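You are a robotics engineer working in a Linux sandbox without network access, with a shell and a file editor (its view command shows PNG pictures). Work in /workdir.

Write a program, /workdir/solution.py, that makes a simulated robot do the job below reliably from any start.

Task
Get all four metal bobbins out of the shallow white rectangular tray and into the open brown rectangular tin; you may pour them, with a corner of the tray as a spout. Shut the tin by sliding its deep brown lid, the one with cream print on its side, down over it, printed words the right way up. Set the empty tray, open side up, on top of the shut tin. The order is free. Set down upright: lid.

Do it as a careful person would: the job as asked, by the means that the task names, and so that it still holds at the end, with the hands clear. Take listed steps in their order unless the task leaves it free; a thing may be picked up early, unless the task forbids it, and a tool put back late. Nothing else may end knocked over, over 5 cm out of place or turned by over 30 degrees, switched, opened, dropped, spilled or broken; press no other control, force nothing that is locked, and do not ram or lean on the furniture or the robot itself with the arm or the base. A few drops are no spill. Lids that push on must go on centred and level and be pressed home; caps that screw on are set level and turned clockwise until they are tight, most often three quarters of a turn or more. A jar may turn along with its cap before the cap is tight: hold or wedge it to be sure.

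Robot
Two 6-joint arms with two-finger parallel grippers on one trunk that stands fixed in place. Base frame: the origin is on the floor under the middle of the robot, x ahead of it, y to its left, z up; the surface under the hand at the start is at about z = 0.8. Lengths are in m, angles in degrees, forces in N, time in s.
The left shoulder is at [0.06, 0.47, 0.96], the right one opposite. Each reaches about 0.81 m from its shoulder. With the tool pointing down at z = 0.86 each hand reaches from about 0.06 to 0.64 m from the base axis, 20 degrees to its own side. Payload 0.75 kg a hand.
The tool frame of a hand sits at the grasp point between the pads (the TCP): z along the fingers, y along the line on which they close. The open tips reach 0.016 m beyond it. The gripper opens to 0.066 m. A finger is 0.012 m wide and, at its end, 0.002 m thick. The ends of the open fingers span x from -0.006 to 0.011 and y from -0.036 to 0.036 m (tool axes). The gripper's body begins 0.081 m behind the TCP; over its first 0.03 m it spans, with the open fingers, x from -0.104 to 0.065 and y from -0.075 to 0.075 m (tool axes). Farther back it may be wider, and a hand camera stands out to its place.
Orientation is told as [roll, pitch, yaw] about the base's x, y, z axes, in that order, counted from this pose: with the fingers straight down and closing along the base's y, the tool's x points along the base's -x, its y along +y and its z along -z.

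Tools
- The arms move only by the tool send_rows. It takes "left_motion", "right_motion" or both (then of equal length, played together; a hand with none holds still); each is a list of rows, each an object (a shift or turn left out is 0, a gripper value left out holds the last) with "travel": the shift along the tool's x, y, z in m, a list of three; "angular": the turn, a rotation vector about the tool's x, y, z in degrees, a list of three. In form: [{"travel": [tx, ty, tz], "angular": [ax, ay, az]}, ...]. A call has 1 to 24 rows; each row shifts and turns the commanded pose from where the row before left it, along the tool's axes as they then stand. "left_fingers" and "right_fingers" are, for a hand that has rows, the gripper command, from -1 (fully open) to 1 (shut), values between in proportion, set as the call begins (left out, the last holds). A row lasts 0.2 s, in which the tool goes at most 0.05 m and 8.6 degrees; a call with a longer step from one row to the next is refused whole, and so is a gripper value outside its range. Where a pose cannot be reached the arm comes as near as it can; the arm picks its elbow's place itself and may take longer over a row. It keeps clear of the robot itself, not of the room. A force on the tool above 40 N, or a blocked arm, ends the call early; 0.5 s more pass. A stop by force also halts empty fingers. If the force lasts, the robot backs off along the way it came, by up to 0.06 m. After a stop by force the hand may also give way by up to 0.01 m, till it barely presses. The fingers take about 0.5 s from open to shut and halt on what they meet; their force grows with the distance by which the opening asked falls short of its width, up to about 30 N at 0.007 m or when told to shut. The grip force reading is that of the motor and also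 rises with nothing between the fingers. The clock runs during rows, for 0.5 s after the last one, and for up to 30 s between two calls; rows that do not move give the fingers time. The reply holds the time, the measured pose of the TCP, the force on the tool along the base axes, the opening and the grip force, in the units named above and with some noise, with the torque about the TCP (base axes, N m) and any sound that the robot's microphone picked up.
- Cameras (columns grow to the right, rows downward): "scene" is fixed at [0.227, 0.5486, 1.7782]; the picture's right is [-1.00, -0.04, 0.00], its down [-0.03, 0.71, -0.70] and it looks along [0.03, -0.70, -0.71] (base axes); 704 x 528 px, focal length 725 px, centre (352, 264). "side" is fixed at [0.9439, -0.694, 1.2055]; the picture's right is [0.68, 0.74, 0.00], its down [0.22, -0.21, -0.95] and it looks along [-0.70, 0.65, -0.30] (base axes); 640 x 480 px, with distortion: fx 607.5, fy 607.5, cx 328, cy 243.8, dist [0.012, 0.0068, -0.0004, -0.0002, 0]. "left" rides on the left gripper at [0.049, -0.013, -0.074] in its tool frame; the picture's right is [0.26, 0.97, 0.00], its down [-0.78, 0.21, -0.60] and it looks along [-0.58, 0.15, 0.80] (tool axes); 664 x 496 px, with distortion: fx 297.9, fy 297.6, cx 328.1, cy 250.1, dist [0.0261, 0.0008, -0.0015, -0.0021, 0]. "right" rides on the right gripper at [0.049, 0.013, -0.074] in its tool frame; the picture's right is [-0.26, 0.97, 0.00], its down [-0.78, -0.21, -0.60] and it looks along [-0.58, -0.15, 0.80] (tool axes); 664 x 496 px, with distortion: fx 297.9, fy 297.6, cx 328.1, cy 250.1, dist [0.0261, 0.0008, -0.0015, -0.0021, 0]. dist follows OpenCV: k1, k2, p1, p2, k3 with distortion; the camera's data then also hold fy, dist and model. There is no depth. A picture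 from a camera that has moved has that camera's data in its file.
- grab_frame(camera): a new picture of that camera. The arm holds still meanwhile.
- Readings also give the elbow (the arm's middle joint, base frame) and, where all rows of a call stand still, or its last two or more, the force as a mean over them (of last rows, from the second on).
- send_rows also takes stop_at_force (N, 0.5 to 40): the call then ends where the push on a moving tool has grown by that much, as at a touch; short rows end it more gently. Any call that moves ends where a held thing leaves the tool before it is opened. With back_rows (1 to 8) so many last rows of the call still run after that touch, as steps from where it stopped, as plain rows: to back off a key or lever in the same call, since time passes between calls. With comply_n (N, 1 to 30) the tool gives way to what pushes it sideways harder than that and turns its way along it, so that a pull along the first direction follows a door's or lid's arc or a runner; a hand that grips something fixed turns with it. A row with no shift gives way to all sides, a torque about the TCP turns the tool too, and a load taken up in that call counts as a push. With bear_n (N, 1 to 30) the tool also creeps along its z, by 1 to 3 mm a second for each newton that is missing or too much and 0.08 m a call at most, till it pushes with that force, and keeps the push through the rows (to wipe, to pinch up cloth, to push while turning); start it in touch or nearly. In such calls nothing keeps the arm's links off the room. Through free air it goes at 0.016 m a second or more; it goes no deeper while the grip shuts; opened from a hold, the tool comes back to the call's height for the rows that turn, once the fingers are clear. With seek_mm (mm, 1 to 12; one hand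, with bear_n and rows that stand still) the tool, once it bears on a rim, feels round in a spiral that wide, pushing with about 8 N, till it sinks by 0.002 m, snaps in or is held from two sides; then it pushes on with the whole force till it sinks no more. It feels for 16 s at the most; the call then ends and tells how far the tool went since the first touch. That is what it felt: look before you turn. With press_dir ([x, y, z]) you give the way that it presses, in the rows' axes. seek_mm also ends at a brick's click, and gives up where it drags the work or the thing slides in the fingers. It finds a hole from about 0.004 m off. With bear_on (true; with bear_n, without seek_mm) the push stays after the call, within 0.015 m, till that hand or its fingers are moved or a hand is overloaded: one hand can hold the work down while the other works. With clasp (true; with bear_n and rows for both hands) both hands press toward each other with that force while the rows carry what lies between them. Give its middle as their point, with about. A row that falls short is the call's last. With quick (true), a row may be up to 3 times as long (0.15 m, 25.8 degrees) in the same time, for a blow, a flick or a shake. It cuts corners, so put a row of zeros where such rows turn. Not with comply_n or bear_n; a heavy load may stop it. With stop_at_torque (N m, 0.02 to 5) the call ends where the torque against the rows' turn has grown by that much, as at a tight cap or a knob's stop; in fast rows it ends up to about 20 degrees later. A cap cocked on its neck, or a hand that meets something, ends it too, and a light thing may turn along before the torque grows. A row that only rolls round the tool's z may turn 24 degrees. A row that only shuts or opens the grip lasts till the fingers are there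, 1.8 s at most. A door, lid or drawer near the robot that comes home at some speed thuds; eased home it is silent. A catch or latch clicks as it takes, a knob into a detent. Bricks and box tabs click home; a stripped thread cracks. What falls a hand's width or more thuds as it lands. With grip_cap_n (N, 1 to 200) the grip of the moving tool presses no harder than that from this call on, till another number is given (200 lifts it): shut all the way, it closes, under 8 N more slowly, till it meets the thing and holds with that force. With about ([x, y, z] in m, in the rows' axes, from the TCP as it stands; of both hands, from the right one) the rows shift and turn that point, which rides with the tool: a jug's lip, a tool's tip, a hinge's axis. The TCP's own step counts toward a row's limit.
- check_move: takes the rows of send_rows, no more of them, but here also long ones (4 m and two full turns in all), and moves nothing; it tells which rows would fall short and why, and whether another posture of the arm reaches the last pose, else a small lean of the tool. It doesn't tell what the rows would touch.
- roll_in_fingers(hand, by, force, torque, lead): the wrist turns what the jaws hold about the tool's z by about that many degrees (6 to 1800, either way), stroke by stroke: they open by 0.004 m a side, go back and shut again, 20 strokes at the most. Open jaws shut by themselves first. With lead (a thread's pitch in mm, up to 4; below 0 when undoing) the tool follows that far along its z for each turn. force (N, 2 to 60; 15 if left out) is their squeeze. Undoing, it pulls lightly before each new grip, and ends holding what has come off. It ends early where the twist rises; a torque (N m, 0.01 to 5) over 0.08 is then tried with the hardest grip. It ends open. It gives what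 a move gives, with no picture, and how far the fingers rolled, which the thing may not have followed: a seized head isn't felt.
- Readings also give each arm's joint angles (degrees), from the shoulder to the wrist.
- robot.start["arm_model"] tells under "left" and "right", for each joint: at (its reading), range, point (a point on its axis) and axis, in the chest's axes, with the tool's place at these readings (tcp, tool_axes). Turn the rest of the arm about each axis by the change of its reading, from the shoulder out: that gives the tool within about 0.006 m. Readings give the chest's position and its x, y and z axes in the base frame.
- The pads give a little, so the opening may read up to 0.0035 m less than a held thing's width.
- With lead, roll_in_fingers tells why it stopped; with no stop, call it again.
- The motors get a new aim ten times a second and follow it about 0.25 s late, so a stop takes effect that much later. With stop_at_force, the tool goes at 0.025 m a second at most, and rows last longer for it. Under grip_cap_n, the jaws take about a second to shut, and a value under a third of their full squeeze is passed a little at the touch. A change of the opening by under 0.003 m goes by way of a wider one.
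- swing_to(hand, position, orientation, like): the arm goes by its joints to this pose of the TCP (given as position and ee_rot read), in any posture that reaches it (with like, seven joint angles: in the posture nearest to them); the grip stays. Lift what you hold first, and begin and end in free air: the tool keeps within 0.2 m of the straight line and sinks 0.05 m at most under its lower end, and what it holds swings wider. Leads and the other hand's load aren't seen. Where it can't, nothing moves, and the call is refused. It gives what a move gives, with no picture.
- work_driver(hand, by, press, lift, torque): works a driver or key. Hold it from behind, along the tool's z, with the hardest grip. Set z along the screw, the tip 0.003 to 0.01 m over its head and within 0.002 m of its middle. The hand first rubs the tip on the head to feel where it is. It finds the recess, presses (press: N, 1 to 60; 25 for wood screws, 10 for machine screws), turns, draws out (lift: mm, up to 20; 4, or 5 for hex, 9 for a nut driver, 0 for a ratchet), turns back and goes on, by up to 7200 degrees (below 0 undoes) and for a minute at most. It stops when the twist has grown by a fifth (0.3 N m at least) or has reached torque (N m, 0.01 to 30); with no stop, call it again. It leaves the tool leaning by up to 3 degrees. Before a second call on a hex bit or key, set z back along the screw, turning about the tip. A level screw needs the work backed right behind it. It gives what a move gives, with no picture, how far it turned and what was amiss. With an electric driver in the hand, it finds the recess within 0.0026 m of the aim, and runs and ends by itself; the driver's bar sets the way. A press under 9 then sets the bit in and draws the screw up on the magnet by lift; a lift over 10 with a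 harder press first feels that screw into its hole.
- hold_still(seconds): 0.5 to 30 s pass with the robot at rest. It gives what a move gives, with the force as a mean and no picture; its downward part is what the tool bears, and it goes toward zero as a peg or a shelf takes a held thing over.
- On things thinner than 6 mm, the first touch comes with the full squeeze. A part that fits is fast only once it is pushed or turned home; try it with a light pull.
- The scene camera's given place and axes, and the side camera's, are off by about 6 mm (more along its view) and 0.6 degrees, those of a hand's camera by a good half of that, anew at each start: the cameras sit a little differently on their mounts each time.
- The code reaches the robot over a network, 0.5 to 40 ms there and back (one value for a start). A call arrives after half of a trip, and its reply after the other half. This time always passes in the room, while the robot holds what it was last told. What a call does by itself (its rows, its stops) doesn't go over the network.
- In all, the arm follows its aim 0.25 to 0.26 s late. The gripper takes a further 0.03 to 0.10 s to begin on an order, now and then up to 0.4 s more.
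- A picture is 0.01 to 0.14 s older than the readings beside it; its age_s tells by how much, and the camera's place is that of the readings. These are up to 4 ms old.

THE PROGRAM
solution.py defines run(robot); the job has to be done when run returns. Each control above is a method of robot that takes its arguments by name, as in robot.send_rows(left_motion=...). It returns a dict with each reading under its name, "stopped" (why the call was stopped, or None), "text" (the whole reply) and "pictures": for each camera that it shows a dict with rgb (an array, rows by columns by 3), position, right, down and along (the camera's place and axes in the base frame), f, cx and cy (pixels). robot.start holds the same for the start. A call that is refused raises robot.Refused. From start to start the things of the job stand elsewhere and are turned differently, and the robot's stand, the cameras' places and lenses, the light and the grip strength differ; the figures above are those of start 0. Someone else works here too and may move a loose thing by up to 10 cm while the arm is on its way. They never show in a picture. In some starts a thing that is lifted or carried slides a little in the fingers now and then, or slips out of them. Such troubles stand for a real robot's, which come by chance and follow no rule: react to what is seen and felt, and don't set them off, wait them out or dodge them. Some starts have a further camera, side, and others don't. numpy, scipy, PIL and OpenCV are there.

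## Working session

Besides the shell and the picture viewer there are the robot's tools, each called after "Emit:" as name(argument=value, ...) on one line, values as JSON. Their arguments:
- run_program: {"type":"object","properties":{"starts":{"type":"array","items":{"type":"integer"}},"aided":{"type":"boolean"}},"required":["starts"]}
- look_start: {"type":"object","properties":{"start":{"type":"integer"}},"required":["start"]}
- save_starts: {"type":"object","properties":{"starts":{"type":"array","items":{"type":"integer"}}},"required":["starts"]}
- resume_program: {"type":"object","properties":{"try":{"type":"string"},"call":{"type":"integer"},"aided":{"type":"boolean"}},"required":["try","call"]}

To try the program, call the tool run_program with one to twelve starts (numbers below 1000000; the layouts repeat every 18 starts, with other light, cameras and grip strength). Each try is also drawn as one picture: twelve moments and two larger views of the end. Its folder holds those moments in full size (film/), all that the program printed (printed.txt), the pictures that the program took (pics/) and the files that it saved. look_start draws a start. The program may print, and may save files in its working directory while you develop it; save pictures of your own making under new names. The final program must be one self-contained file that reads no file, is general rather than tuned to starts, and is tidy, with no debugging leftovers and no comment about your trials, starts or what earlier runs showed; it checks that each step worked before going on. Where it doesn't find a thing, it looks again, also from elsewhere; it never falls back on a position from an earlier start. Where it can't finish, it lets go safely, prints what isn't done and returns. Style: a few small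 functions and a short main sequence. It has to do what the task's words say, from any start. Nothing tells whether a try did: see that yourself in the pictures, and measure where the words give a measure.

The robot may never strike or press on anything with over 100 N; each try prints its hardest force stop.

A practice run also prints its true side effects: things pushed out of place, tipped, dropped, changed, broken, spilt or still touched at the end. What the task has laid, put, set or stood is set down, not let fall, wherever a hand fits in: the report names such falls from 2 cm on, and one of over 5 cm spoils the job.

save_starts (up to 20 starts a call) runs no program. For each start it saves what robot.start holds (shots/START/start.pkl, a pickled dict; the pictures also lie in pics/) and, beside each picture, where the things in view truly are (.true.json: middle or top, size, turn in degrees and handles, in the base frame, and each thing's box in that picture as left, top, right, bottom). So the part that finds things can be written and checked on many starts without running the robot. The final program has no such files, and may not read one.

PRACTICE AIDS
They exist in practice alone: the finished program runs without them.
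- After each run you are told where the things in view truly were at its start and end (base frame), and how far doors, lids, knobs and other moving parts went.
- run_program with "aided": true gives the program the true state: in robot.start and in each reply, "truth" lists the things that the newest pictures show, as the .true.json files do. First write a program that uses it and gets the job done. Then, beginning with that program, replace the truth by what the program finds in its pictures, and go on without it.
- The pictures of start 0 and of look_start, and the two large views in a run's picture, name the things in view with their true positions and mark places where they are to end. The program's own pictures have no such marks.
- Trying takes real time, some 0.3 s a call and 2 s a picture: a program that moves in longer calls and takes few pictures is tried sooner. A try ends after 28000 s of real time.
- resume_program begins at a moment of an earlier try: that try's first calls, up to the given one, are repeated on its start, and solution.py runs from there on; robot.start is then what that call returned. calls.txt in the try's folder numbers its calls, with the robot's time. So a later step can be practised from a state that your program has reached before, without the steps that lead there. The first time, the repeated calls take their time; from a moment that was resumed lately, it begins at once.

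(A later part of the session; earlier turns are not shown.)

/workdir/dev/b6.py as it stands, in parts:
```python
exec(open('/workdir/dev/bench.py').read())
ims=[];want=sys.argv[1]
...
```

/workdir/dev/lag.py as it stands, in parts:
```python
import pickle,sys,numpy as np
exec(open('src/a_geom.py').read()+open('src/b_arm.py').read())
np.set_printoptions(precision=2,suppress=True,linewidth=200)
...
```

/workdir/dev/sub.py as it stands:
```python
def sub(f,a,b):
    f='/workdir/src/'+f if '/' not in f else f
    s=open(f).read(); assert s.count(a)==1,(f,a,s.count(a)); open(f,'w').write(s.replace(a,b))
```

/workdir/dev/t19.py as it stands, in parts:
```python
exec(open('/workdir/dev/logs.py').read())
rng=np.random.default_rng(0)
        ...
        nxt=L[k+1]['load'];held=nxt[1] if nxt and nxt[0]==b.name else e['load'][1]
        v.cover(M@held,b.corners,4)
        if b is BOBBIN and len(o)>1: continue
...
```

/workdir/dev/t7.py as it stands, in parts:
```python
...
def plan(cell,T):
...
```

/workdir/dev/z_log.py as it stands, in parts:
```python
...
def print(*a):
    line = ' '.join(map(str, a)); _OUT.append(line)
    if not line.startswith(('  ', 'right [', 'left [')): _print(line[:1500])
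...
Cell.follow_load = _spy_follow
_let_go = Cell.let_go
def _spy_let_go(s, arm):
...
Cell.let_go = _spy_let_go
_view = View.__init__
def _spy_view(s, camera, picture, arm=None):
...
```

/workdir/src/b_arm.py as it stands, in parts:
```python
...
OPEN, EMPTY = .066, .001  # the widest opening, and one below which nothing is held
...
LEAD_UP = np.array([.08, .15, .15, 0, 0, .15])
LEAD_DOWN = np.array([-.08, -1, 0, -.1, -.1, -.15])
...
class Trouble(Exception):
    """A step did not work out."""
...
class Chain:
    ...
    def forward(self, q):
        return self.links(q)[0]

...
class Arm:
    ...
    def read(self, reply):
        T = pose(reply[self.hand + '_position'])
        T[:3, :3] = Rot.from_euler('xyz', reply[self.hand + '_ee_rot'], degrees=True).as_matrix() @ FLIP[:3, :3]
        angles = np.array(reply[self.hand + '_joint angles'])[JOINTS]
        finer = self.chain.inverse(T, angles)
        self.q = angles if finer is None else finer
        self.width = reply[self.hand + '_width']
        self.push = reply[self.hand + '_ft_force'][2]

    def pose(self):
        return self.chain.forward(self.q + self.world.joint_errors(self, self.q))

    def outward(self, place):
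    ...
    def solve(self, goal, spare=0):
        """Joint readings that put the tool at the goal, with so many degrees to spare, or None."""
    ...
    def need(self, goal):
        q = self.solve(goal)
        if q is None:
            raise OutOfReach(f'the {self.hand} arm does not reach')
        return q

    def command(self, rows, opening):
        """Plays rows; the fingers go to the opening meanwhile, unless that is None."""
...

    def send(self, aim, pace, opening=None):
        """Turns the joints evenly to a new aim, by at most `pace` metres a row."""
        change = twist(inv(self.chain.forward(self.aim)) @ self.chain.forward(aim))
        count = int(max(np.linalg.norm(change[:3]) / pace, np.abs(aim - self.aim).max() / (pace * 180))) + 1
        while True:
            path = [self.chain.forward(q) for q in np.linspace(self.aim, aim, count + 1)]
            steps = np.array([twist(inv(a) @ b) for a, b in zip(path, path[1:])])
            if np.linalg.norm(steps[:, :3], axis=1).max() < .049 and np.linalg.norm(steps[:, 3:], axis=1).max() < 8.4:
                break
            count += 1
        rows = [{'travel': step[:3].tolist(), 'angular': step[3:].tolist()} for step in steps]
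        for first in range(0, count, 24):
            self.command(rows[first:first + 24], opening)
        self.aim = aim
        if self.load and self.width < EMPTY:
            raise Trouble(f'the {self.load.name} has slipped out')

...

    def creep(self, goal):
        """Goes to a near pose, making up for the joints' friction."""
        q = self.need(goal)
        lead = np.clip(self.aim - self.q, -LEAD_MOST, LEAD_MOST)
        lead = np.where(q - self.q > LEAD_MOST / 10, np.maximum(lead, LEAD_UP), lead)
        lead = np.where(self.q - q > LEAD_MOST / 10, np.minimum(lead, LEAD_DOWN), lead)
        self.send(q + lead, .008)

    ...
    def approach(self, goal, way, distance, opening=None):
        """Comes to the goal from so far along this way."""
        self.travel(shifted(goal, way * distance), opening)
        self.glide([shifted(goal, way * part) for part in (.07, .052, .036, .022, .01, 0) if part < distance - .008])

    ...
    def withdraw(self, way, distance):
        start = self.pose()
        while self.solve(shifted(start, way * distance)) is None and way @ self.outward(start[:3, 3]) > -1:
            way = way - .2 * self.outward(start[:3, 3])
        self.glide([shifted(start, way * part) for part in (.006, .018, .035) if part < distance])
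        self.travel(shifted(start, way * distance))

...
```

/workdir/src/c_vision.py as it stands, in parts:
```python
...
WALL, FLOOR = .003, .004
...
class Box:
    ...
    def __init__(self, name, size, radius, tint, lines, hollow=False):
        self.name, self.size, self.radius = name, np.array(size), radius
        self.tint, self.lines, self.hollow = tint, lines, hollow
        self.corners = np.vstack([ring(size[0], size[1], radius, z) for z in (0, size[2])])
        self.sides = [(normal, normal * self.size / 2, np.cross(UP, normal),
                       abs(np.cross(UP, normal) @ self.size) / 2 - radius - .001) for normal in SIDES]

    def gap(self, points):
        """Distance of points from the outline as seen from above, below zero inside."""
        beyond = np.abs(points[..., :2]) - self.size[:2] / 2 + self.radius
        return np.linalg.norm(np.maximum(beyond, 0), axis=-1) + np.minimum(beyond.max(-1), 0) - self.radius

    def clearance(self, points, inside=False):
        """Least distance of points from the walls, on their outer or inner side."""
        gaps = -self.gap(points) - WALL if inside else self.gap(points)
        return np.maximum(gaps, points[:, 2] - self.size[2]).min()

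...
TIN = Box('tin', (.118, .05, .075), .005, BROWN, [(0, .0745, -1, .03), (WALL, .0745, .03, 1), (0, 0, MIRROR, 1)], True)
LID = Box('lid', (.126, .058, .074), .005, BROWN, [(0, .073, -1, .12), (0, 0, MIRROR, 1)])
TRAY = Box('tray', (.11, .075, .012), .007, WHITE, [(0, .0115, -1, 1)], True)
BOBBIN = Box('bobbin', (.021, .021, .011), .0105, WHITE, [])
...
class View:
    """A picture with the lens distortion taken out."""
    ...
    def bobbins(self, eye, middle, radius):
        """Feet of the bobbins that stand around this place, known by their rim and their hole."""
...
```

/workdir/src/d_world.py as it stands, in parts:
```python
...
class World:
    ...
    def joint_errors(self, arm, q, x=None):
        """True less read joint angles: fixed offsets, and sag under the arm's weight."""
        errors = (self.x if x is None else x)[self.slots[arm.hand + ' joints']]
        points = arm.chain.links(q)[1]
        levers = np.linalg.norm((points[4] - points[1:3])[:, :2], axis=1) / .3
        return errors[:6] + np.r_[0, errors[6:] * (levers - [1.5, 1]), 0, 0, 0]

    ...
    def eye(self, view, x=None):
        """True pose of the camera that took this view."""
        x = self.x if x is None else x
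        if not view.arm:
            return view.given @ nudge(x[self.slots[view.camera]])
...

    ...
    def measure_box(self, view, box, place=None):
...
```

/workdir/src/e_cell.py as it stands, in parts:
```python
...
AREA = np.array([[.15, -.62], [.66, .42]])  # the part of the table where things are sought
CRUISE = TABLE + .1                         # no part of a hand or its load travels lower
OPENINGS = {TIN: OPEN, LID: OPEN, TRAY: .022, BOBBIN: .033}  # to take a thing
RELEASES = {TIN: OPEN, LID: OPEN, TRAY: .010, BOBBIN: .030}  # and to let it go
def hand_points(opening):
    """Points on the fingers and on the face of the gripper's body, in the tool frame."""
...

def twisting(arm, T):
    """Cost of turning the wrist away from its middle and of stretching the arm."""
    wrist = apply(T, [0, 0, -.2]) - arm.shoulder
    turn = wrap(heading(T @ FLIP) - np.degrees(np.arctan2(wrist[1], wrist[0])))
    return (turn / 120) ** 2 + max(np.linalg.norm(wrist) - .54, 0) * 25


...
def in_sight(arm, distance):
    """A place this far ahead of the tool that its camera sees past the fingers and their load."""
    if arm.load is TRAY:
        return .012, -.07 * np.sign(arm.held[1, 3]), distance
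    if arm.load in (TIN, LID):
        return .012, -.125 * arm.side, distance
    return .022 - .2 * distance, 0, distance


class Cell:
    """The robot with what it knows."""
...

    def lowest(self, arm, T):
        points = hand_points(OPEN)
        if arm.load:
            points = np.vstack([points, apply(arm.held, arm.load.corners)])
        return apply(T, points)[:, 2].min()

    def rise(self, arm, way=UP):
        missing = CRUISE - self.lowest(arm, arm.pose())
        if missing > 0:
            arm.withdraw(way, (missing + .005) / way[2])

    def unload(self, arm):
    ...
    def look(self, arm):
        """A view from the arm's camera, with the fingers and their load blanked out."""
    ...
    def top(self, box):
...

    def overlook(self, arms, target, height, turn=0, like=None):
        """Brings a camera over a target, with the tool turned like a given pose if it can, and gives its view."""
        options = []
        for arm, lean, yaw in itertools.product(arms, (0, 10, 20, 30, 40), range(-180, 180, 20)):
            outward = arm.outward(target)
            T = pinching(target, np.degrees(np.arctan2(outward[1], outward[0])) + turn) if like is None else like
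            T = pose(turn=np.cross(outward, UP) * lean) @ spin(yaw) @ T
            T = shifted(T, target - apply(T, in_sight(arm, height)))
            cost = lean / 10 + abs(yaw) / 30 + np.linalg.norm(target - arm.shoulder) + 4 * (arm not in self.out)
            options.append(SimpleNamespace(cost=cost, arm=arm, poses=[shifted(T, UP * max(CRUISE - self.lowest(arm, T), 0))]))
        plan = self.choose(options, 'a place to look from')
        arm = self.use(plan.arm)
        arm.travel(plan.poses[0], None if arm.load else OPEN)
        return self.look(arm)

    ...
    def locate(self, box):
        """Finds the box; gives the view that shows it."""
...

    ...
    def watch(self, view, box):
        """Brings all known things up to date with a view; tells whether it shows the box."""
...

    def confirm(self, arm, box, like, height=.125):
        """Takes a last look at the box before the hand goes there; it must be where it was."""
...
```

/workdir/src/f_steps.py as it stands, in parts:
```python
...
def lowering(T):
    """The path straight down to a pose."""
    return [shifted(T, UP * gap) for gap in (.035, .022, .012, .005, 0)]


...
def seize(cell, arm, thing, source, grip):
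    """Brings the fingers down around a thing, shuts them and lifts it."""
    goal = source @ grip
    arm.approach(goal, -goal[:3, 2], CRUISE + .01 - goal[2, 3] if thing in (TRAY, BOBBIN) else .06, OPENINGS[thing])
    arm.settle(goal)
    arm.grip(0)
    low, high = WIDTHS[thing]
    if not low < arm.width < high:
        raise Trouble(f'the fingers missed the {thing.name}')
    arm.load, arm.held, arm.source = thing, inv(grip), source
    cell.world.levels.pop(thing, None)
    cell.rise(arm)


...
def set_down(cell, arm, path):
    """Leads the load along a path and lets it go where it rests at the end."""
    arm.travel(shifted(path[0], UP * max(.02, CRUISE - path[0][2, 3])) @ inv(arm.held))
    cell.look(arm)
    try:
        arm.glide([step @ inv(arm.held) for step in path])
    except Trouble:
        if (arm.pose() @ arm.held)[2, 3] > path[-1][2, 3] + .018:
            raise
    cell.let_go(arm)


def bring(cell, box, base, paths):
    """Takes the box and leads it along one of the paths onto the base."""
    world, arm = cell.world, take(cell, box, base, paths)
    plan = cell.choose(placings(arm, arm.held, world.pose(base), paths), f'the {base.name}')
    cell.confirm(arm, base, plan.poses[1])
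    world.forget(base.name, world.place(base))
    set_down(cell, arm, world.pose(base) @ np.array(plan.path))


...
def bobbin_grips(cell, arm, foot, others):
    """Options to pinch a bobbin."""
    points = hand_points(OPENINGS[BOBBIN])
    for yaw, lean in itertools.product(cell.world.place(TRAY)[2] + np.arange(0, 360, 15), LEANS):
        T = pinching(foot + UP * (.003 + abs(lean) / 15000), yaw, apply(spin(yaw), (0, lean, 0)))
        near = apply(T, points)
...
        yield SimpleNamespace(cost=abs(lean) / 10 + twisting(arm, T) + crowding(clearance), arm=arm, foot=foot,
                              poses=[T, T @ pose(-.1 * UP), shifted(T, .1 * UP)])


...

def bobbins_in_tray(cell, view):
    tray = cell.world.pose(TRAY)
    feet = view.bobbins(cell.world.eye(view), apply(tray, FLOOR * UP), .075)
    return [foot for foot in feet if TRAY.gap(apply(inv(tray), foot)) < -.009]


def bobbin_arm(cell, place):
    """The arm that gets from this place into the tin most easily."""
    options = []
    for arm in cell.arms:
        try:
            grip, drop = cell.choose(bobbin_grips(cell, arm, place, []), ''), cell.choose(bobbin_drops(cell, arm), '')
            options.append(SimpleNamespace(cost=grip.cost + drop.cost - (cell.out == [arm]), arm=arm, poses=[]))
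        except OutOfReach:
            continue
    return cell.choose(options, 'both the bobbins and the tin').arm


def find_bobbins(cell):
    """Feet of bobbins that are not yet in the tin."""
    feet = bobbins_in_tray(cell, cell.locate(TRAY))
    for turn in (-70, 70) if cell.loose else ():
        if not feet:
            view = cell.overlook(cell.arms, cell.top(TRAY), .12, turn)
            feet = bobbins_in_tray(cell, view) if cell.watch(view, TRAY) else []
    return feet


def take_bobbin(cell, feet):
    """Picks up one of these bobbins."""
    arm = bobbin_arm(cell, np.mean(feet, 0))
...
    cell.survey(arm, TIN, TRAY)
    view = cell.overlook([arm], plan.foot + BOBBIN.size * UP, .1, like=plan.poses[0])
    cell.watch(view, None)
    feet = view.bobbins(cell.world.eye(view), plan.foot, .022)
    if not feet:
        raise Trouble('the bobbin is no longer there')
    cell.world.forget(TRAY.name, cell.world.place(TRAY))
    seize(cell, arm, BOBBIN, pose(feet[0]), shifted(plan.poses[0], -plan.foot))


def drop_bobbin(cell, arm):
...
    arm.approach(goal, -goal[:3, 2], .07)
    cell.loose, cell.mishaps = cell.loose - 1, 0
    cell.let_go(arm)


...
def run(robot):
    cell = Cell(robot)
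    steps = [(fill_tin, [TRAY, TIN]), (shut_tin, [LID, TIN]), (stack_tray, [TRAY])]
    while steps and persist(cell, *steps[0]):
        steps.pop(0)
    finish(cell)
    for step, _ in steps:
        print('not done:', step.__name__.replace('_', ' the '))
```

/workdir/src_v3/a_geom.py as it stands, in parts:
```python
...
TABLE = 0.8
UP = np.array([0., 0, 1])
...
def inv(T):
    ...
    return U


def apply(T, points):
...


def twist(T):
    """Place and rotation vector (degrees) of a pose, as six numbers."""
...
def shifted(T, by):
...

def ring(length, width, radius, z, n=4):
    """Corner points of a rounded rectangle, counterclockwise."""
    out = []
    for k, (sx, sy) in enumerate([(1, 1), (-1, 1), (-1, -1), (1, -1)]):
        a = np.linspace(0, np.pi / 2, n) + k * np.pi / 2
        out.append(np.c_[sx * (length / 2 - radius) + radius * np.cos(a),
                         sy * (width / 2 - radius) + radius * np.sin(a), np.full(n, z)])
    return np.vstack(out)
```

View /tmp/a.png

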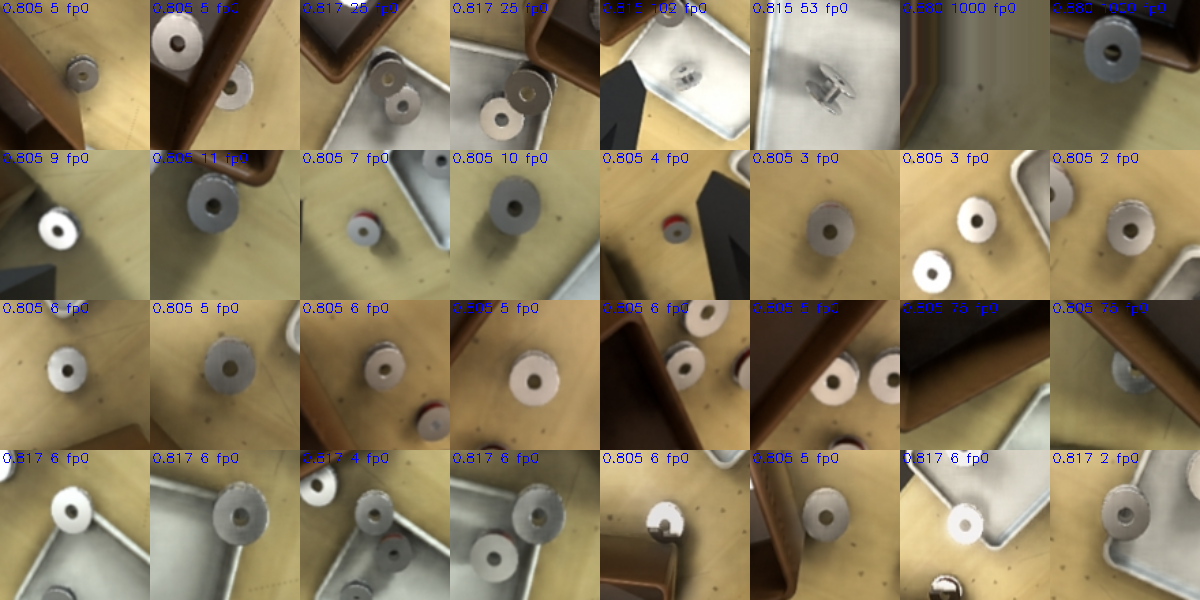

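```bash
cd /workdir; cat > /tmp/ed4.py <<'EOF'
exec(open('/workdir/dev/sub.py').read())
s=open('/workdir/src/b_arm.py').read()
i,j=s.index("    def send("),s.index("    def creep(")
s=s[:i]+'''    def rows(self, first, last, pace):
        """Rows that turn the joints evenly from one aim to another, by at most `pace` metres each."""
        change = twist(inv(self.chain.forward(first)) @ self.chain.forward(last))
        least = max(np.linalg.norm(change[:3]) / pace, np.abs(last - first).max() / (pace * 180))
        for count in itertools.count(int(least) + 1):
            path = [self.chain.forward(q) for q in np.linspace(first, last, count + 1)]
            steps = np.array([twist(inv(a) @ b) for a, b in zip(path, path[1:])])
            if np.all(np.linalg.norm(steps.reshape(-1, 2, 3), axis=2) < [.049, 8.4]):
                return [{'travel': step[:3].tolist(), 'angular': step[3:].tolist()} for step in steps]

    def send(self, aims, pace, opening=None):
        rows = [row for first, last in zip([self.aim] + aims, aims) for row in self.rows(first, last, pace)]
        for first in range(0, len(rows), 24):
            self.command(rows[first:first + 24], opening)
        self.aim = aims[-1]
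        if self.load and self.width < EMPTY:
            raise Trouble(f'the {self.load.name} has slipped out')

    def travel(self, *goals, opening=None):
        angles = [self.need(goal) for goal in goals]
        aims = [q + np.where(q > before, LEAD_UP, LEAD_DOWN) for before, q in zip([self.q] + angles, angles)]
        self.send(aims, .025 if self.load else .04, opening)

'''+s[j:]
open('/workdir/src/b_arm.py','w').write(s)
sub('b_arm.py',"self.send(q + lead, .008)","self.send([q + lead], .008)")
sub('b_arm.py',"self.travel(shifted(goal, way * distance), opening)","self.travel(shifted(goal, way * distance), opening=opening)")
sub('b_arm.py','''    def pose(self):
        return self.chain.forward(self.q + self.world.joint_errors(self, self.q))
''','''    def pose(self, q=None):
        """True pose of the tool, now or at other joint readings."""
        q = self.q if q is None else q
        return self.chain.forward(q + self.world.joint_errors(self, q))
''')
sub('b_arm.py',"        self.push = reply[self.hand + '_ft_force'][2]\n","")
sub('e_cell.py',"arm.travel(plan.poses[0], None if arm.load else OPEN)","arm.travel(plan.poses[0], opening=None if arm.load else OPEN)")
sub('e_cell.py',"CRUISE = TABLE + .1                         # no part of a hand or its load travels lower\n",
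 "CRUISE = TABLE + .1                         # at this height a hand and its load pass over everything\nLOW = TABLE + .03                           # and at this one over the bare table\n")
sub('e_cell.py','''    def lowest(self, arm, T):
        points = hand_points(OPEN)
        if arm.load:
            points = np.vstack([points, apply(arm.held, arm.load.corners)])
        return apply(T, points)[:, 2].min()

    def rise(self, arm, way=UP):
        missing = CRUISE - self.lowest(arm, arm.pose())
        if missing > 0:
            arm.withdraw(way, (missing + .005) / way[2])
''','''    def rise(self, arm, way=UP, level=CRUISE):
        missing = level - bulk(arm, arm.pose())[:, 2].min()
        if missing > 0:
            arm.withdraw(way, (missing + .005) / way[2])

    def skim(self, arm, goal):
        """Carries the load to a pose, low over the table, where a slip does no harm, till something is in the way."""
        way = [arm.pose(q) for q in np.linspace(arm.q, arm.need(goal), 13)[1:-1]]
        low = list(itertools.takewhile(lambda T: arm.solve(T) is not None and self.clearance(bulk(arm, T)) > .025,
                                       [flying(arm, T, LOW) for T in way]))
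        high = [flying(arm, T, CRUISE + .01) for T in way[len(low):]]
        if low:
            arm.travel(*low)
        self.rise(arm)
        arm.travel(*[T for T in high if arm.solve(T) is not None], goal)
''')
sub('e_cell.py','''def twisting(arm, T):''','''def bulk(arm, T):
    """Points on the hand and its load, with the tool at this pose."""
    load = [apply(arm.held, arm.load.corners)] if arm.load else []
    return apply(T, np.vstack([hand_points(arm.width if arm.load else OPEN), *load]))


def flying(arm, T, level):
    """The pose, raised or lowered so that the hand or its load reaches down to this level."""
    return shifted(T, UP * (level - bulk(arm, T)[:, 2].min()))


def twisting(arm, T):''')
sub('e_cell.py',"options.append(SimpleNamespace(cost=cost, arm=arm, poses=[shifted(T, UP * max(CRUISE - self.lowest(arm, T), 0))]))",
 "T = max(T, flying(arm, T, CRUISE), key=lambda T: T[2, 3])\n            options.append(SimpleNamespace(cost=cost, arm=arm, poses=[T]))")
sub('e_cell.py','''    if arm.load is TRAY:
        return .012, -.07 * np.sign(arm.held[1, 3]), distance
    if arm.load in (TIN, LID):
''','''    if arm.load is LID:
''')
sub('c_vision.py',"self.corners = np.vstack([ring(size[0], size[1], radius, z) for z in (0, size[2])])",
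 "self.corners = np.vstack([ring(size[0], size[1], radius, z) for z in (0, size[2])])")
sub('a_geom.py','''def ring(length, width, radius, z, n=4):
    """Corner points of a rounded rectangle, counterclockwise."""
    out = []
    for k, (sx, sy) in enumerate([(1, 1), (-1, 1), (-1, -1), (1, -1)]):
        a = np.linspace(0, np.pi / 2, n) + k * np.pi / 2
        out.append(np.c_[sx * (length / 2 - radius) + radius * np.cos(a),
                         sy * (width / 2 - radius) + radius * np.sin(a), np.full(n, z)])
    return np.vstack(out)
''','''def ring(length, width, radius, z):
    """Points around a rounded rectangle."""
    angles = np.radians([90 * corner + part for corner in range(4) for part in (1, 30, 60, 89)])
    ways = np.c_[np.cos(angles), np.sin(angles), 0 * angles]
    points = np.sign(ways) * (np.array([length, width, 0]) / 2 - radius) + radius * ways + z * UP
    return np.linspace(points, np.roll(points, 1, 0), 4, endpoint=False).reshape(-1, 3)
''')
import re
for f in ('c_vision.py','e_cell.py'):
    s=open('/workdir/src/'+f).read().replace('.corners','.rims');open('/workdir/src/'+f,'w').write(s)
for f in ('bench.py','t19.py','t17.py','b6.py','t16.py'):
    s=open('/workdir/dev/'+f).read().replace('.corners','.rims');open('/workdir/dev/'+f,'w').write(s)
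# steps
sub('f_steps.py',"    cell.world.levels.pop(thing, None)\n    cell.rise(arm)\n","    cell.world.levels.pop(thing, None)\n    cell.rise(arm, level=LOW if thing is TRAY else CRUISE)\n")
sub('f_steps.py','''    arm.travel(shifted(path[0], UP * max(.02, CRUISE - path[0][2, 3])) @ inv(arm.held))
    cell.look(arm)
''','''    start = shifted(path[0], UP * max(.02, CRUISE - path[0][2, 3])) @ inv(arm.held)
    if arm.load is TRAY:
        cell.skim(arm, start)
    else:
        arm.travel(start)
    cell.look(arm)
''')
sub('f_steps.py',"return [shifted(T, UP * gap) for gap in (.035, .022, .012, .005, 0)]","return [shifted(T, UP * gap) for gap in (.022, .012, .005, 0)]")
sub('f_steps.py','''    cell.confirm(arm, base, plan.poses[1])
''','''    if box is LID:
        cell.confirm(arm, base, plan.poses[1])
''')
sub('f_steps.py',"clearance = min([cell.clearance(near, inside=TRAY)] + [BOBBIN.clearance(near - other) for other in others if other is not foot])",
"""clearance = min([cell.clearance(near, inside=TRAY if foot[2] > TABLE else None)]
                        + [BOBBIN.clearance(near - other) for other in others if other is not foot])""")
s=open('/workdir/src/f_steps.py').read()
i,j=s.index("def bobbins_in_tray("),s.index("def bobbin_arm(")
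s=s[:i]+s[j:]
i,j=s.index("def find_bobbins("),s.index("def take_bobbin(")
s=s[:i]+'''def sightings(cell):
    """The feet of the bobbins that one view after another shows: in the tray, then on the table around."""
    world = cell.world
    for turn in (None, -70, 70):
        view = cell.overlook(cell.arms, cell.top(TRAY), .12, turn) if turn else cell.locate(TRAY)
        tray = world.pose(TRAY) if cell.watch(view, TRAY) else None
        feet = [] if tray is None else view.bobbins(world.eye(view), apply(tray, FLOOR * UP), .075)
        yield [foot for foot in feet if TRAY.gap(apply(inv(tray), foot)) < -.009]
    for part, turn in itertools.product((.5, 0, 1), (-80, 80)):
        middle = part * world.pose(TIN)[:3, 3] + (1 - part) * world.pose(TRAY)[:3, 3]
        view = cell.overlook(cell.arms, middle, .2, turn)
        cell.watch(view, None)
        yield [foot for foot in view.bobbins(world.eye(view), np.r_[middle[:2], TABLE], .16)
               if TIN.gap(apply(inv(world.pose(TIN)), foot)) > .005]


def find_bobbins(cell):
    """Feet of bobbins that are not in the tin; the search goes on while some are not accounted for."""
    return next((feet for feet in sightings(cell) if feet or cell.loose <= 0), [])


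'''+s[j:]
open('/workdir/src/f_steps.py','w').write(s)
sub('f_steps.py','''    arm.approach(goal, -goal[:3, 2], .07)
''','''    arm.approach(goal, -goal[:3, 2], .07)
    if len(cell.world.measure_box(cell.look(arm), TIN).points) < 6:
        raise Trouble('the tin is not around the fingers')
''')
sub('f_steps.py','''    for step, _ in steps:
        print(''','''    if cell.loose > 0:
        print(f'not done: {cell.loose} of the bobbins were not seen into the tin')
    for step, _ in steps:
        print(''')
s=open('/workdir/dev/z_log.py').read()
i,j=s.index("_let_go = Cell.let_go"),s.index("_view = View.__init__")
s=s[:i]+s[j:]
s=s.replace("s.push","_ST['spy'].last[s.hand + '_ft_force'][2]")
open('/workdir/dev/z_log.py','w').write(s)
EOF
python3 /tmp/ed4.py; sh dev/build.sh; sed -n '/^def sightings/,/^def is_shut/p' src/f_steps.py
```

```text
1303 solution.py
def sightings(cell):
    """The feet of the bobbins that one view after another shows: in the tray, then on the table around."""
    world = cell.world
    for turn in (None, -70, 70):
        view = cell.overlook(cell.arms, cell.top(TRAY), .12, turn) if turn else cell.locate(TRAY)
        tray = world.pose(TRAY) if cell.watch(view, TRAY) else None
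        feet = [] if tray is None else view.bobbins(world.eye(view), apply(tray, FLOOR * UP), .075)
        yield [foot for foot in feet if TRAY.gap(apply(inv(tray), foot)) < -.009]
    for part, turn in itertools.product((.5, 0, 1), (-80, 80)):
        middle = part * world.pose(TIN)[:3, 3] + (1 - part) * world.pose(TRAY)[:3, 3]
        view = cell.overlook(cell.arms, middle, .2, turn)
        cell.watch(view, None)
        yield [foot for foot in view.bobbins(world.eye(view), np.r_[middle[:2], TABLE], .16)
               if TIN.gap(apply(inv(world.pose(TIN)), foot)) > .005]


def find_bobbins(cell):
    """Feet of bobbins that are not in the tin; the search goes on while some are not accounted for."""
    return next((feet for feet in sightings(cell) if feet or cell.loose <= 0), [])


def take_bobbin(cell, feet):
    """Picks up one of these bobbins."""
    arm = bobbin_arm(cell, np.mean(feet, 0))
    plan = cell.choose([grip for foot in feet for grip in bobbin_grips(cell, arm, foot, feet)], 'a bobbin')
    cell.survey(arm, TIN, TRAY)
    view = cell.overlook([arm], plan.foot + BOBBIN.size * UP, .1, like=plan.poses[0])
    cell.watch(view, None)
    feet = view.bobbins(cell.world.eye(view), plan.foot, .022)
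    if not feet:
        raise Trouble('the bobbin is no longer there')
    cell.world.forget(TRAY.name, cell.world.place(TRAY))
    seize(cell, arm, BOBBIN, pose(feet[0]), shifted(plan.poses[0], -plan.foot))


def drop_bobbin(cell, arm):
    cell.confirm(arm, TIN, cell.choose(bobbin_drops(cell, arm), 'the tin').poses[0], .095)
    goal = cell.choose(bobbin_drops(cell, arm), 'the tin').poses[0]
    arm.approach(goal, -goal[:3, 2], .07)
    if len(cell.world.measure_box(cell.look(arm), TIN).points) < 6:
        raise Trouble('the tin is not around the fingers')
    cell.loose, cell.mishaps = cell.loose - 1, 0
    cell.let_go(arm)


def fill_tin(cell):
    cell.know(LID, TIN)
    while cell.loose > -4:
        if not cell.holder(BOBBIN):
            feet = find_bobbins(cell)
            if not feet:
                return
            take_bobbin(cell, feet)
        drop_bobbin(cell, cell.holder(BOBBIN))
    raise Trouble('the bobbins do not stay in the tin')


def is_shut(cell):
```

Emit:
run_program(starts=[129,147,148,150,152,153,155,156,157,159,160,161], aided=true)

```text
start 129: the program ran to its end; ended at 345 s after 229 calls; force stops 0; side effects: none; picture: runs/016_start129/film.png
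truly, at the start (base frame, m): full bobbin middle [0.363, 0.26, 0.809], turned -90.0 degrees; accessory tin middle [0.441, 0.055, 0.837], turned 59.0 degrees; empty bobbin middle [0.363, 0.21, 0.809], turned -90.0 degrees; empty bobbin middle [0.397, 0.21, 0.809], turned -90.0 degrees; full bobbin middle [0.397, 0.26, 0.809], turned -90.0 degrees; accessory tin lid middle [0.382, -0.185, 0.837], turned -98.0 degrees; bobbin tray middle [0.38, 0.235, 0.806], turned -90.0 degrees; leather tab middle [0.56, 0.24, 0.801], turned -83.0 degrees; leather strap middle [0.575, 0.3, 0.801], turned -95.0 degrees; leather strap middle [0.58, 0.36, 0.801], turned -86.0 degrees
truly, at the end (base frame, m): accessory tin middle [0.437, 0.061, 0.837], turned 59.0 degrees; accessory tin lid middle [0.437, 0.062, 0.842], turned -121.0 degrees; bobbin tray middle [0.434, 0.063, 0.885], turned -120.0 degrees; leather wax tin middle [0.56, -0.45, 0.811], turned -90.0 degrees; leather strap middle [0.58, 0.36, 0.801], turned -86.0 degrees; sponge middle [0.57, -0.58, 0.816]; leather panel middle [0.57, -0.3, 0.801], turned -87.0 degrees; leather strap middle [0.575, 0.3, 0.801], turned -95.0 degrees; leather tab middle [0.56, 0.24, 0.801], turned -83.0 degrees
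real 648 cpu 63 calls 229

start 147: the program ran to its end; ended at 346 s after 229 calls; force stops 0; side effects: none; picture: runs/016_start147/film.png
truly, at the start (base frame, m): full bobbin middle [0.363, 0.26, 0.809], turned -90.0 degrees; accessory tin middle [0.441, 0.055, 0.837], turned 59.0 degrees; empty bobbin middle [0.363, 0.21, 0.809], turned -90.0 degrees; empty bobbin middle [0.397, 0.21, 0.809], turned -90.0 degrees; full bobbin middle [0.397, 0.26, 0.809], turned -90.0 degrees; accessory tin lid middle [0.382, -0.185, 0.837], turned -98.0 degrees; bobbin tray middle [0.38, 0.235, 0.806], turned -90.0 degrees; leather tab middle [0.56, 0.24, 0.801], turned -83.0 degrees; leather strap middle [0.575, 0.3, 0.801], turned -95.0 degrees; leather strap middle [0.58, 0.36, 0.801], turned -86.0 degrees
truly, at the end (base frame, m): accessory tin middle [0.437, 0.062, 0.837], turned 59.0 degrees; accessory tin lid middle [0.437, 0.062, 0.842], turned -121.0 degrees; bobbin tray middle [0.437, 0.061, 0.885], turned -121.0 degrees; leather wax tin middle [0.56, -0.45, 0.811], turned -90.0 degrees; leather strap middle [0.58, 0.36, 0.801], turned -86.0 degrees; leather strap middle [0.575, 0.3, 0.801], turned -95.0 degrees; sponge middle [0.57, -0.58, 0.816]; leather panel middle [0.57, -0.3, 0.801], turned -87.0 degrees; leather tab middle [0.56, 0.24, 0.801], turned -83.0 degrees
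real 629 cpu 64 calls 229

start 148: the program ran to its end; ended at 362 s after 235 calls; force stops 0; side effects: none; picture: runs/016_start148/film.png
truly, at the start (base frame, m): full bobbin middle [0.363, 0.117, 0.809], turned -90.0 degrees; accessory tin middle [0.432, -0.048, 0.837], turned -150.0 degrees; empty bobbin middle [0.363, 0.067, 0.809], turned -90.0 degrees; empty bobbin middle [0.397, 0.067, 0.809], turned -90.0 degrees; full bobbin middle [0.397, 0.117, 0.809], turned -90.0 degrees; accessory tin lid middle [0.414, -0.22, 0.837], turned 129.0 degrees; bobbin tray middle [0.38, 0.092, 0.806], turned -90.0 degrees; leather tab middle [0.56, 0.097, 0.801], turned -83.0 degrees; leather strap middle [0.575, 0.157, 0.801], turned -95.0 degrees; leather panel middle [0.57, -0.25, 0.801], turned -87.0 degrees; leather strap middle [0.58, 0.217, 0.801], turned -86.0 degrees
truly, at the end (base frame, m): accessory tin middle [0.435, -0.04, 0.837], turned -150.0 degrees; accessory tin lid middle [0.435, -0.039, 0.842], turned -149.0 degrees; bobbin tray middle [0.433, -0.04, 0.885], turned -149.0 degrees; leather wax tin middle [0.56, -0.4, 0.811], turned -90.0 degrees; sponge middle [0.57, -0.53, 0.816]; leather panel middle [0.57, -0.25, 0.801], turned -87.0 degrees; leather strap middle [0.58, 0.217, 0.801], turned -86.0 degrees
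real 670 cpu 66 calls 235

start 150: the program ran to its end; ended at 323 s after 219 calls; force stops 0; side effects: none; picture: runs/016_start150/film.png
truly, at the start (base frame, m): full bobbin middle [0.285, 0.085, 0.809], turned -90.0 degrees; accessory tin middle [0.412, -0.218, 0.837], turned 43.0 degrees; empty bobbin middle [0.285, 0.035, 0.809], turned -90.0 degrees; empty bobbin middle [0.319, 0.035, 0.809], turned -90.0 degrees; full bobbin middle [0.319, 0.085, 0.809], turned -90.0 degrees; accessory tin lid middle [0.343, -0.411, 0.837], turned 17.0 degrees; bobbin tray middle [0.302, 0.06, 0.806], turned -90.0 degrees; leather tab middle [0.482, 0.065, 0.801], turned -83.0 degrees; leather strap middle [0.497, 0.125, 0.801], turned -95.0 degrees; leather panel middle [0.57, -0.4, 0.801], turned -87.0 degrees; leather strap middle [0.502, 0.185, 0.801], turned -86.0 degrees; heavy thread spool middle [0.592, 0.025, 0.822], turned -90.0 degrees; leather wax tin middle [0.56, -0.55, 0.811], turned -90.0 degrees; nail brush middle [0.72, -0.38, 0.817], turned -85.0 degrees
truly, at the end (base frame, m): full bobbin middle [0.403, -0.236, 0.82], turned -154.0 degrees; accessory tin middle [0.414, -0.226, 0.837], turned 43.0 degrees; empty bobbin middle [0.404, -0.235, 0.809], turned -137.0 degrees; empty bobbin middle [0.426, -0.219, 0.809], turned -164.0 degrees; full bobbin middle [0.414, -0.203, 0.815], turned -137.0 degrees; accessory tin lid middle [0.413, -0.226, 0.842], turned 43.0 degrees; bobbin tray middle [0.415, -0.227, 0.885], turned -136.0 degrees; leather panel middle [0.57, -0.4, 0.801], turned -87.0 degrees; leather wax tin middle [0.56, -0.55, 0.811], turned -90.0 degrees; leather strap middle [0.502, 0.185, 0.801], turned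 -86.0 degrees
real 614 cpu 62 calls 219

start 152: the program ran to its end; ended at 362 s after 230 calls; force stops 0; side effects: none; picture: runs/016_start152/film.png
truly, at the start (base frame, m): full bobbin middle [0.363, 0.186, 0.809], turned -90.0 degrees; accessory tin middle [0.399, 0.031, 0.837], turned 89.0 degrees; empty bobbin middle [0.363, 0.136, 0.809], turned -90.0 degrees; empty bobbin middle [0.397, 0.136, 0.809], turned -90.0 degrees; full bobbin middle [0.397, 0.186, 0.809], turned -90.0 degrees; accessory tin lid middle [0.404, -0.162, 0.837], turned 115.0 degrees; bobbin tray middle [0.38, 0.161, 0.806], turned -90.0 degrees; leather tab middle [0.56, 0.166, 0.801], turned -83.0 degrees; leather strap middle [0.575, 0.226, 0.801], turned -95.0 degrees; leather strap middle [0.58, 0.286, 0.801], turned -86.0 degrees
truly, at the end (base frame, m): accessory tin middle [0.406, 0.041, 0.837], turned 90.0 degrees; accessory tin lid middle [0.407, 0.041, 0.842], turned 90.0 degrees; bobbin tray middle [0.407, 0.041, 0.885], turned -91.0 degrees; leather wax tin middle [0.56, -0.5, 0.811], turned -90.0 degrees; leather panel middle [0.57, -0.35, 0.801], turned -87.0 degrees; leather strap middle [0.58, 0.286, 0.801], turned -86.0 degrees; sponge middle [0.57, -0.63, 0.816]; leather strap middle [0.575, 0.226, 0.801], turned -95.0 degrees
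real 677 cpu 65 calls 230

start 153: the program ran to its end; ended at 461 s after 314 calls; force stops 2, the hardest at 40 N; side effects: none; picture: runs/016_start153/film.png
truly, at the start (base frame, m): full bobbin middle [0.363, 0.206, 0.809], turned -90.0 degrees; accessory tin middle [0.433, -0.012, 0.837], turned -171.0 degrees; empty bobbin middle [0.363, 0.156, 0.809], turned -90.0 degrees; empty bobbin middle [0.397, 0.156, 0.809], turned -90.0 degrees; full bobbin middle [0.397, 0.206, 0.809], turned -90.0 degrees; accessory tin lid middle [0.398, -0.2, 0.837], turned -147.0 degrees; bobbin tray middle [0.38, 0.181, 0.806], turned -90.0 degrees; leather tab middle [0.56, 0.186, 0.801], turned -83.0 degrees; leather strap middle [0.575, 0.246, 0.801], turned -95.0 degrees; leather strap middle [0.58, 0.306, 0.801], turned -86.0 degrees; heavy thread spool middle [0.67, 0.146, 0.822], turned -90.0 degrees
truly, at the end (base frame, m): accessory tin middle [0.422, -0.008, 0.837], turned -171.0 degrees; accessory tin lid middle [0.423, -0.008, 0.842], turned -171.0 degrees; bobbin tray middle [0.42, -0.014, 0.885], turned -171.0 degrees; leather panel middle [0.57, -0.4, 0.801], turned -87.0 degrees; leather wax tin middle [0.56, -0.55, 0.811], turned -90.0 degrees; leather strap middle [0.58, 0.306, 0.801], turned -86.0 degrees; leather strap middle [0.575, 0.246, 0.801], turned -95.0 degrees; leather tab middle [0.56, 0.186, 0.801], turned -83.0 degrees
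truly, parts that move: knee lever turns from 0 (shut) to 12 (open) degrees: -0 at the start, -0 to -0 on the way, -0 at the end
stopped in row 1 (right hand): the force on the tool passed its limit at 40 N (the readings are from after the stop); the commanded pose is now the measured one
the right hand met something
stopped in row 3 (right hand): the force on the tool passed its limit at 40 N (the readings are from after the stop); the commanded pose is now the measured one
real 833 cpu 73 calls 314

start 155: the program ran to its end; ended at 357 s after 232 calls; force stops 0; side effects: none; picture: runs/016_start155/film.png
truly, at the start (base frame, m): full bobbin middle [0.363, -0.006, 0.809], turned -90.0 degrees; accessory tin middle [0.275, -0.243, 0.837], turned 59.0 degrees; empty bobbin middle [0.363, -0.056, 0.809], turned -90.0 degrees; empty bobbin middle [0.397, -0.056, 0.809], turned -90.0 degrees; full bobbin middle [0.397, -0.006, 0.809], turned -90.0 degrees; accessory tin lid middle [0.467, -0.346, 0.837], turned -88.0 degrees; bobbin tray middle [0.38, -0.031, 0.806], turned -90.0 degrees; leather wax tin middle [0.56, -0.45, 0.811], turned -90.0 degrees; leather panel middle [0.57, -0.3, 0.801], turned -87.0 degrees; sponge middle [0.57, -0.58, 0.816]; clutch knob middle [0.81, 0.615, 1.038], turned to 0.0 degrees (shut 0.0, open 60.0); folding knee lever arm middle [0.701, 0.678, 0.851], turned to -0.0 degrees (shut 0.0, open 80.0); hand wheel middle [0.81, 0.634, 1.037], turned to 0.0 degrees (shut 0.0, open 360.0); repair ticket middle [0.734, 0.465, 0.801]
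truly, at the end (base frame, m): accessory tin middle [0.279, -0.251, 0.837], turned 59.0 degrees; accessory tin lid middle [0.28, -0.251, 0.842], turned -121.0 degrees; bobbin tray middle [0.282, -0.252, 0.885], turned -121.0 degrees; leather wax tin middle [0.56, -0.45, 0.811], turned -90.0 degrees; sponge middle [0.57, -0.58, 0.816]; leather panel middle [0.57, -0.3, 0.801], turned -87.0 degrees
truly, parts that move: clutch knob turns from 0 (shut) to 60 (open) degrees: 0 at the start, 0 to 0 on the way, 0 at the end; folding knee lever arm turns from 0 (shut) to 80 (open) degrees: -0 at the start, -0 to -0 on the way, -0 at the end; hand wheel turns from 0 (shut) to 360 (open) degrees: 0 at the start, 0 to 0 on the way, 0 at the end
the bobbin is no longer there
real 642 cpu 70 calls 232

start 156: the program ran to its end; ended at 385 s after 241 calls; force stops 0; side effects: none; picture: runs/016_start156/film.png
truly, at the start (base frame, m): full bobbin middle [0.263, 0.085, 0.809], turned -90.0 degrees; accessory tin middle [0.379, -0.069, 0.837], turned 133.0 degrees; empty bobbin middle [0.263, 0.035, 0.809], turned -90.0 degrees; empty bobbin middle [0.297, 0.035, 0.809], turned -90.0 degrees; full bobbin middle [0.297, 0.085, 0.809], turned -90.0 degrees; accessory tin lid middle [0.333, -0.317, 0.837], turned 69.0 degrees; bobbin tray middle [0.28, 0.06, 0.806], turned -90.0 degrees; leather tab middle [0.46, 0.065, 0.801], turned -83.0 degrees; leather strap middle [0.475, 0.125, 0.801], turned -95.0 degrees; leather strap middle [0.48, 0.185, 0.801], turned -86.0 degrees; heavy thread spool middle [0.57, 0.025, 0.822], turned -90.0 degrees; leather panel middle [0.57, -0.4, 0.801], turned -87.0 degrees
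truly, at the end (base frame, m): full bobbin middle [0.375, -0.059, 0.82], turned -62.0 degrees; accessory tin middle [0.387, -0.067, 0.837], turned 133.0 degrees; empty bobbin middle [0.378, -0.056, 0.809], turned -47.0 degrees; empty bobbin middle [0.396, -0.077, 0.809], turned -47.0 degrees; full bobbin middle [0.392, -0.081, 0.82], turned -80.0 degrees; accessory tin lid middle [0.386, -0.067, 0.842], turned 133.0 degrees; bobbin tray middle [0.387, -0.065, 0.885], turned -47.0 degrees; leather panel middle [0.57, -0.4, 0.801], turned -87.0 degrees; leather wax tin middle [0.56, -0.55, 0.811], turned -90.0 degrees; leather strap middle [0.48, 0.185, 0.801], turned -86.0 degrees
the bobbin is no longer there
the fingers missed the bobbin
real 689 cpu 72 calls 241

start 157: the program ran to its end; ended at 319 s after 218 calls; force stops 0; side effects: none; picture: runs/016_start157/film.png
truly, at the start (base frame, m): full bobbin middle [0.413, -0.024, 0.809], turned -90.0 degrees; accessory tin middle [0.466, -0.186, 0.837], turned 84.0 degrees; empty bobbin middle [0.413, -0.074, 0.809], turned -90.0 degrees; empty bobbin middle [0.447, -0.074, 0.809], turned -90.0 degrees; full bobbin middle [0.447, -0.024, 0.809], turned -90.0 degrees; accessory tin lid middle [0.353, -0.366, 0.837], turned -1.0 degrees; bobbin tray middle [0.43, -0.049, 0.806], turned -90.0 degrees; leather tab middle [0.61, -0.044, 0.801], turned -83.0 degrees; leather panel middle [0.62, -0.4, 0.801], turned -87.0 degrees; leather strap middle [0.625, 0.016, 0.801], turned -95.0 degrees; leather strap middle [0.63, 0.076, 0.801], turned -86.0 degrees
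truly, at the end (base frame, m): full bobbin middle [0.47, -0.204, 0.82], turned -94.0 degrees; accessory tin middle [0.473, -0.19, 0.837], turned 85.0 degrees; empty bobbin middle [0.475, -0.177, 0.809], turned -111.0 degrees; full bobbin middle [0.473, -0.177, 0.82], turned -111.0 degrees; accessory tin lid middle [0.474, -0.19, 0.842], turned 85.0 degrees; bobbin tray middle [0.475, -0.19, 0.885], turned -95.0 degrees; leather panel middle [0.62, -0.4, 0.801], turned -87.0 degrees; leather wax tin middle [0.61, -0.55, 0.811], turned -90.0 degrees
real 622 cpu 59 calls 218

start 159: the program ran to its end; ended at 329 s after 218 calls; force stops 0; side effects: none; picture: runs/016_start159/film.png
truly, at the start (base frame, m): full bobbin middle [0.363, 0.01, 0.809], turned -90.0 degrees; accessory tin middle [0.435, -0.228, 0.837], turned -45.0 degrees; empty bobbin middle [0.363, -0.04, 0.809], turned -90.0 degrees; empty bobbin middle [0.397, -0.04, 0.809], turned -90.0 degrees; full bobbin middle [0.397, 0.01, 0.809], turned -90.0 degrees; accessory tin lid middle [0.372, -0.345, 0.837], turned 166.0 degrees; bobbin tray middle [0.38, -0.015, 0.806], turned -90.0 degrees; leather tab middle [0.56, -0.01, 0.801], turned -83.0 degrees; leather panel middle [0.57, -0.4, 0.801], turned -87.0 degrees; leather strap middle [0.575, 0.05, 0.801], turned -95.0 degrees; leather wax tin middle [0.56, -0.55, 0.811], turned -90.0 degrees; leather strap middle [0.58, 0.11, 0.801], turned -86.0 degrees
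truly, at the end (base frame, m): full bobbin middle [0.424, -0.211, 0.82], turned -59.0 degrees; accessory tin middle [0.435, -0.22, 0.837], turned -45.0 degrees; empty bobbin middle [0.428, -0.211, 0.809], turned -44.0 degrees; empty bobbin middle [0.446, -0.229, 0.809], turned -62.0 degrees; full bobbin middle [0.442, -0.233, 0.82], turned -75.0 degrees; accessory tin lid middle [0.436, -0.221, 0.842], turned 135.0 degrees; bobbin tray middle [0.436, -0.218, 0.885], turned -45.0 degrees; leather panel middle [0.57, -0.4, 0.801], turned -87.0 degrees; leather wax tin middle [0.56, -0.55, 0.811], turned -90.0 degrees
real 635 cpu 61 calls 218

start 160: the program ran to its end; ended at 348 s after 229 calls; force stops 0; side effects: none; picture: runs/016_start160/film.png
truly, at the start (base frame, m): full bobbin middle [0.413, 0.146, 0.809], turned -90.0 degrees; accessory tin middle [0.336, -0.052, 0.837], turned -166.0 degrees; empty bobbin middle [0.413, 0.096, 0.809], turned -90.0 degrees; empty bobbin middle [0.447, 0.096, 0.809], turned -90.0 degrees; full bobbin middle [0.447, 0.146, 0.809], turned -90.0 degrees; accessory tin lid middle [0.501, -0.134, 0.837], turned 116.0 degrees; bobbin tray middle [0.43, 0.121, 0.806], turned -90.0 degrees
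truly, at the end (base frame, m): accessory tin middle [0.329, -0.045, 0.837], turned -167.0 degrees; accessory tin lid middle [0.33, -0.045, 0.842], turned 14.0 degrees; bobbin tray middle [0.327, -0.045, 0.885], turned 14.0 degrees; leather wax tin middle [0.61, -0.45, 0.811], turned -90.0 degrees; leather panel middle [0.62, -0.3, 0.801], turned -87.0 degrees; sponge middle [0.62, -0.58, 0.816]; leather strap middle [0.63, 0.246, 0.801], turned -86.0 degrees
real 622 cpu 68 calls 229

start 161: the program ran to its end; ended at 362 s after 227 calls; force stops 0; side effects: none; picture: runs/016_start161/film.png
truly, at the start (base frame, m): full bobbin middle [0.29, 0.085, 0.809], turned -90.0 degrees; accessory tin middle [0.307, -0.12, 0.837], turned -90.0 degrees; empty bobbin middle [0.29, 0.035, 0.809], turned -90.0 degrees; empty bobbin middle [0.324, 0.035, 0.809], turned -90.0 degrees; full bobbin middle [0.324, 0.085, 0.809], turned -90.0 degrees; accessory tin lid middle [0.401, -0.204, 0.837], turned -96.0 degrees; bobbin tray middle [0.307, 0.06, 0.806], turned -90.0 degrees; leather tab middle [0.487, 0.065, 0.801], turned -83.0 degrees; leather strap middle [0.502, 0.125, 0.801], turned -95.0 degrees; leather strap middle [0.507, 0.185, 0.801], turned -86.0 degrees; heavy thread spool middle [0.597, 0.025, 0.822], turned -90.0 degrees
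truly, at the end (base frame, m): full bobbin middle [0.319, -0.141, 0.82], turned 179.0 degrees; accessory tin middle [0.317, -0.126, 0.837], turned -90.0 degrees; empty bobbin middle [0.316, -0.114, 0.809], turned -107.0 degrees; empty bobbin middle [0.317, -0.14, 0.809], turned 105.0 degrees; full bobbin middle [0.317, -0.114, 0.82], turned -111.0 degrees; accessory tin lid middle [0.317, -0.125, 0.842], turned -90.0 degrees; bobbin tray middle [0.317, -0.126, 0.885], turned -90.0 degrees; leather panel middle [0.62, -0.4, 0.801], turned -87.0 degrees; leather wax tin middle [0.61, -0.55, 0.811], turned -90.0 degrees; leather strap middle [0.507, 0.185, 0.801], turned -86.0 degrees
real 673 cpu 63 calls 227
```

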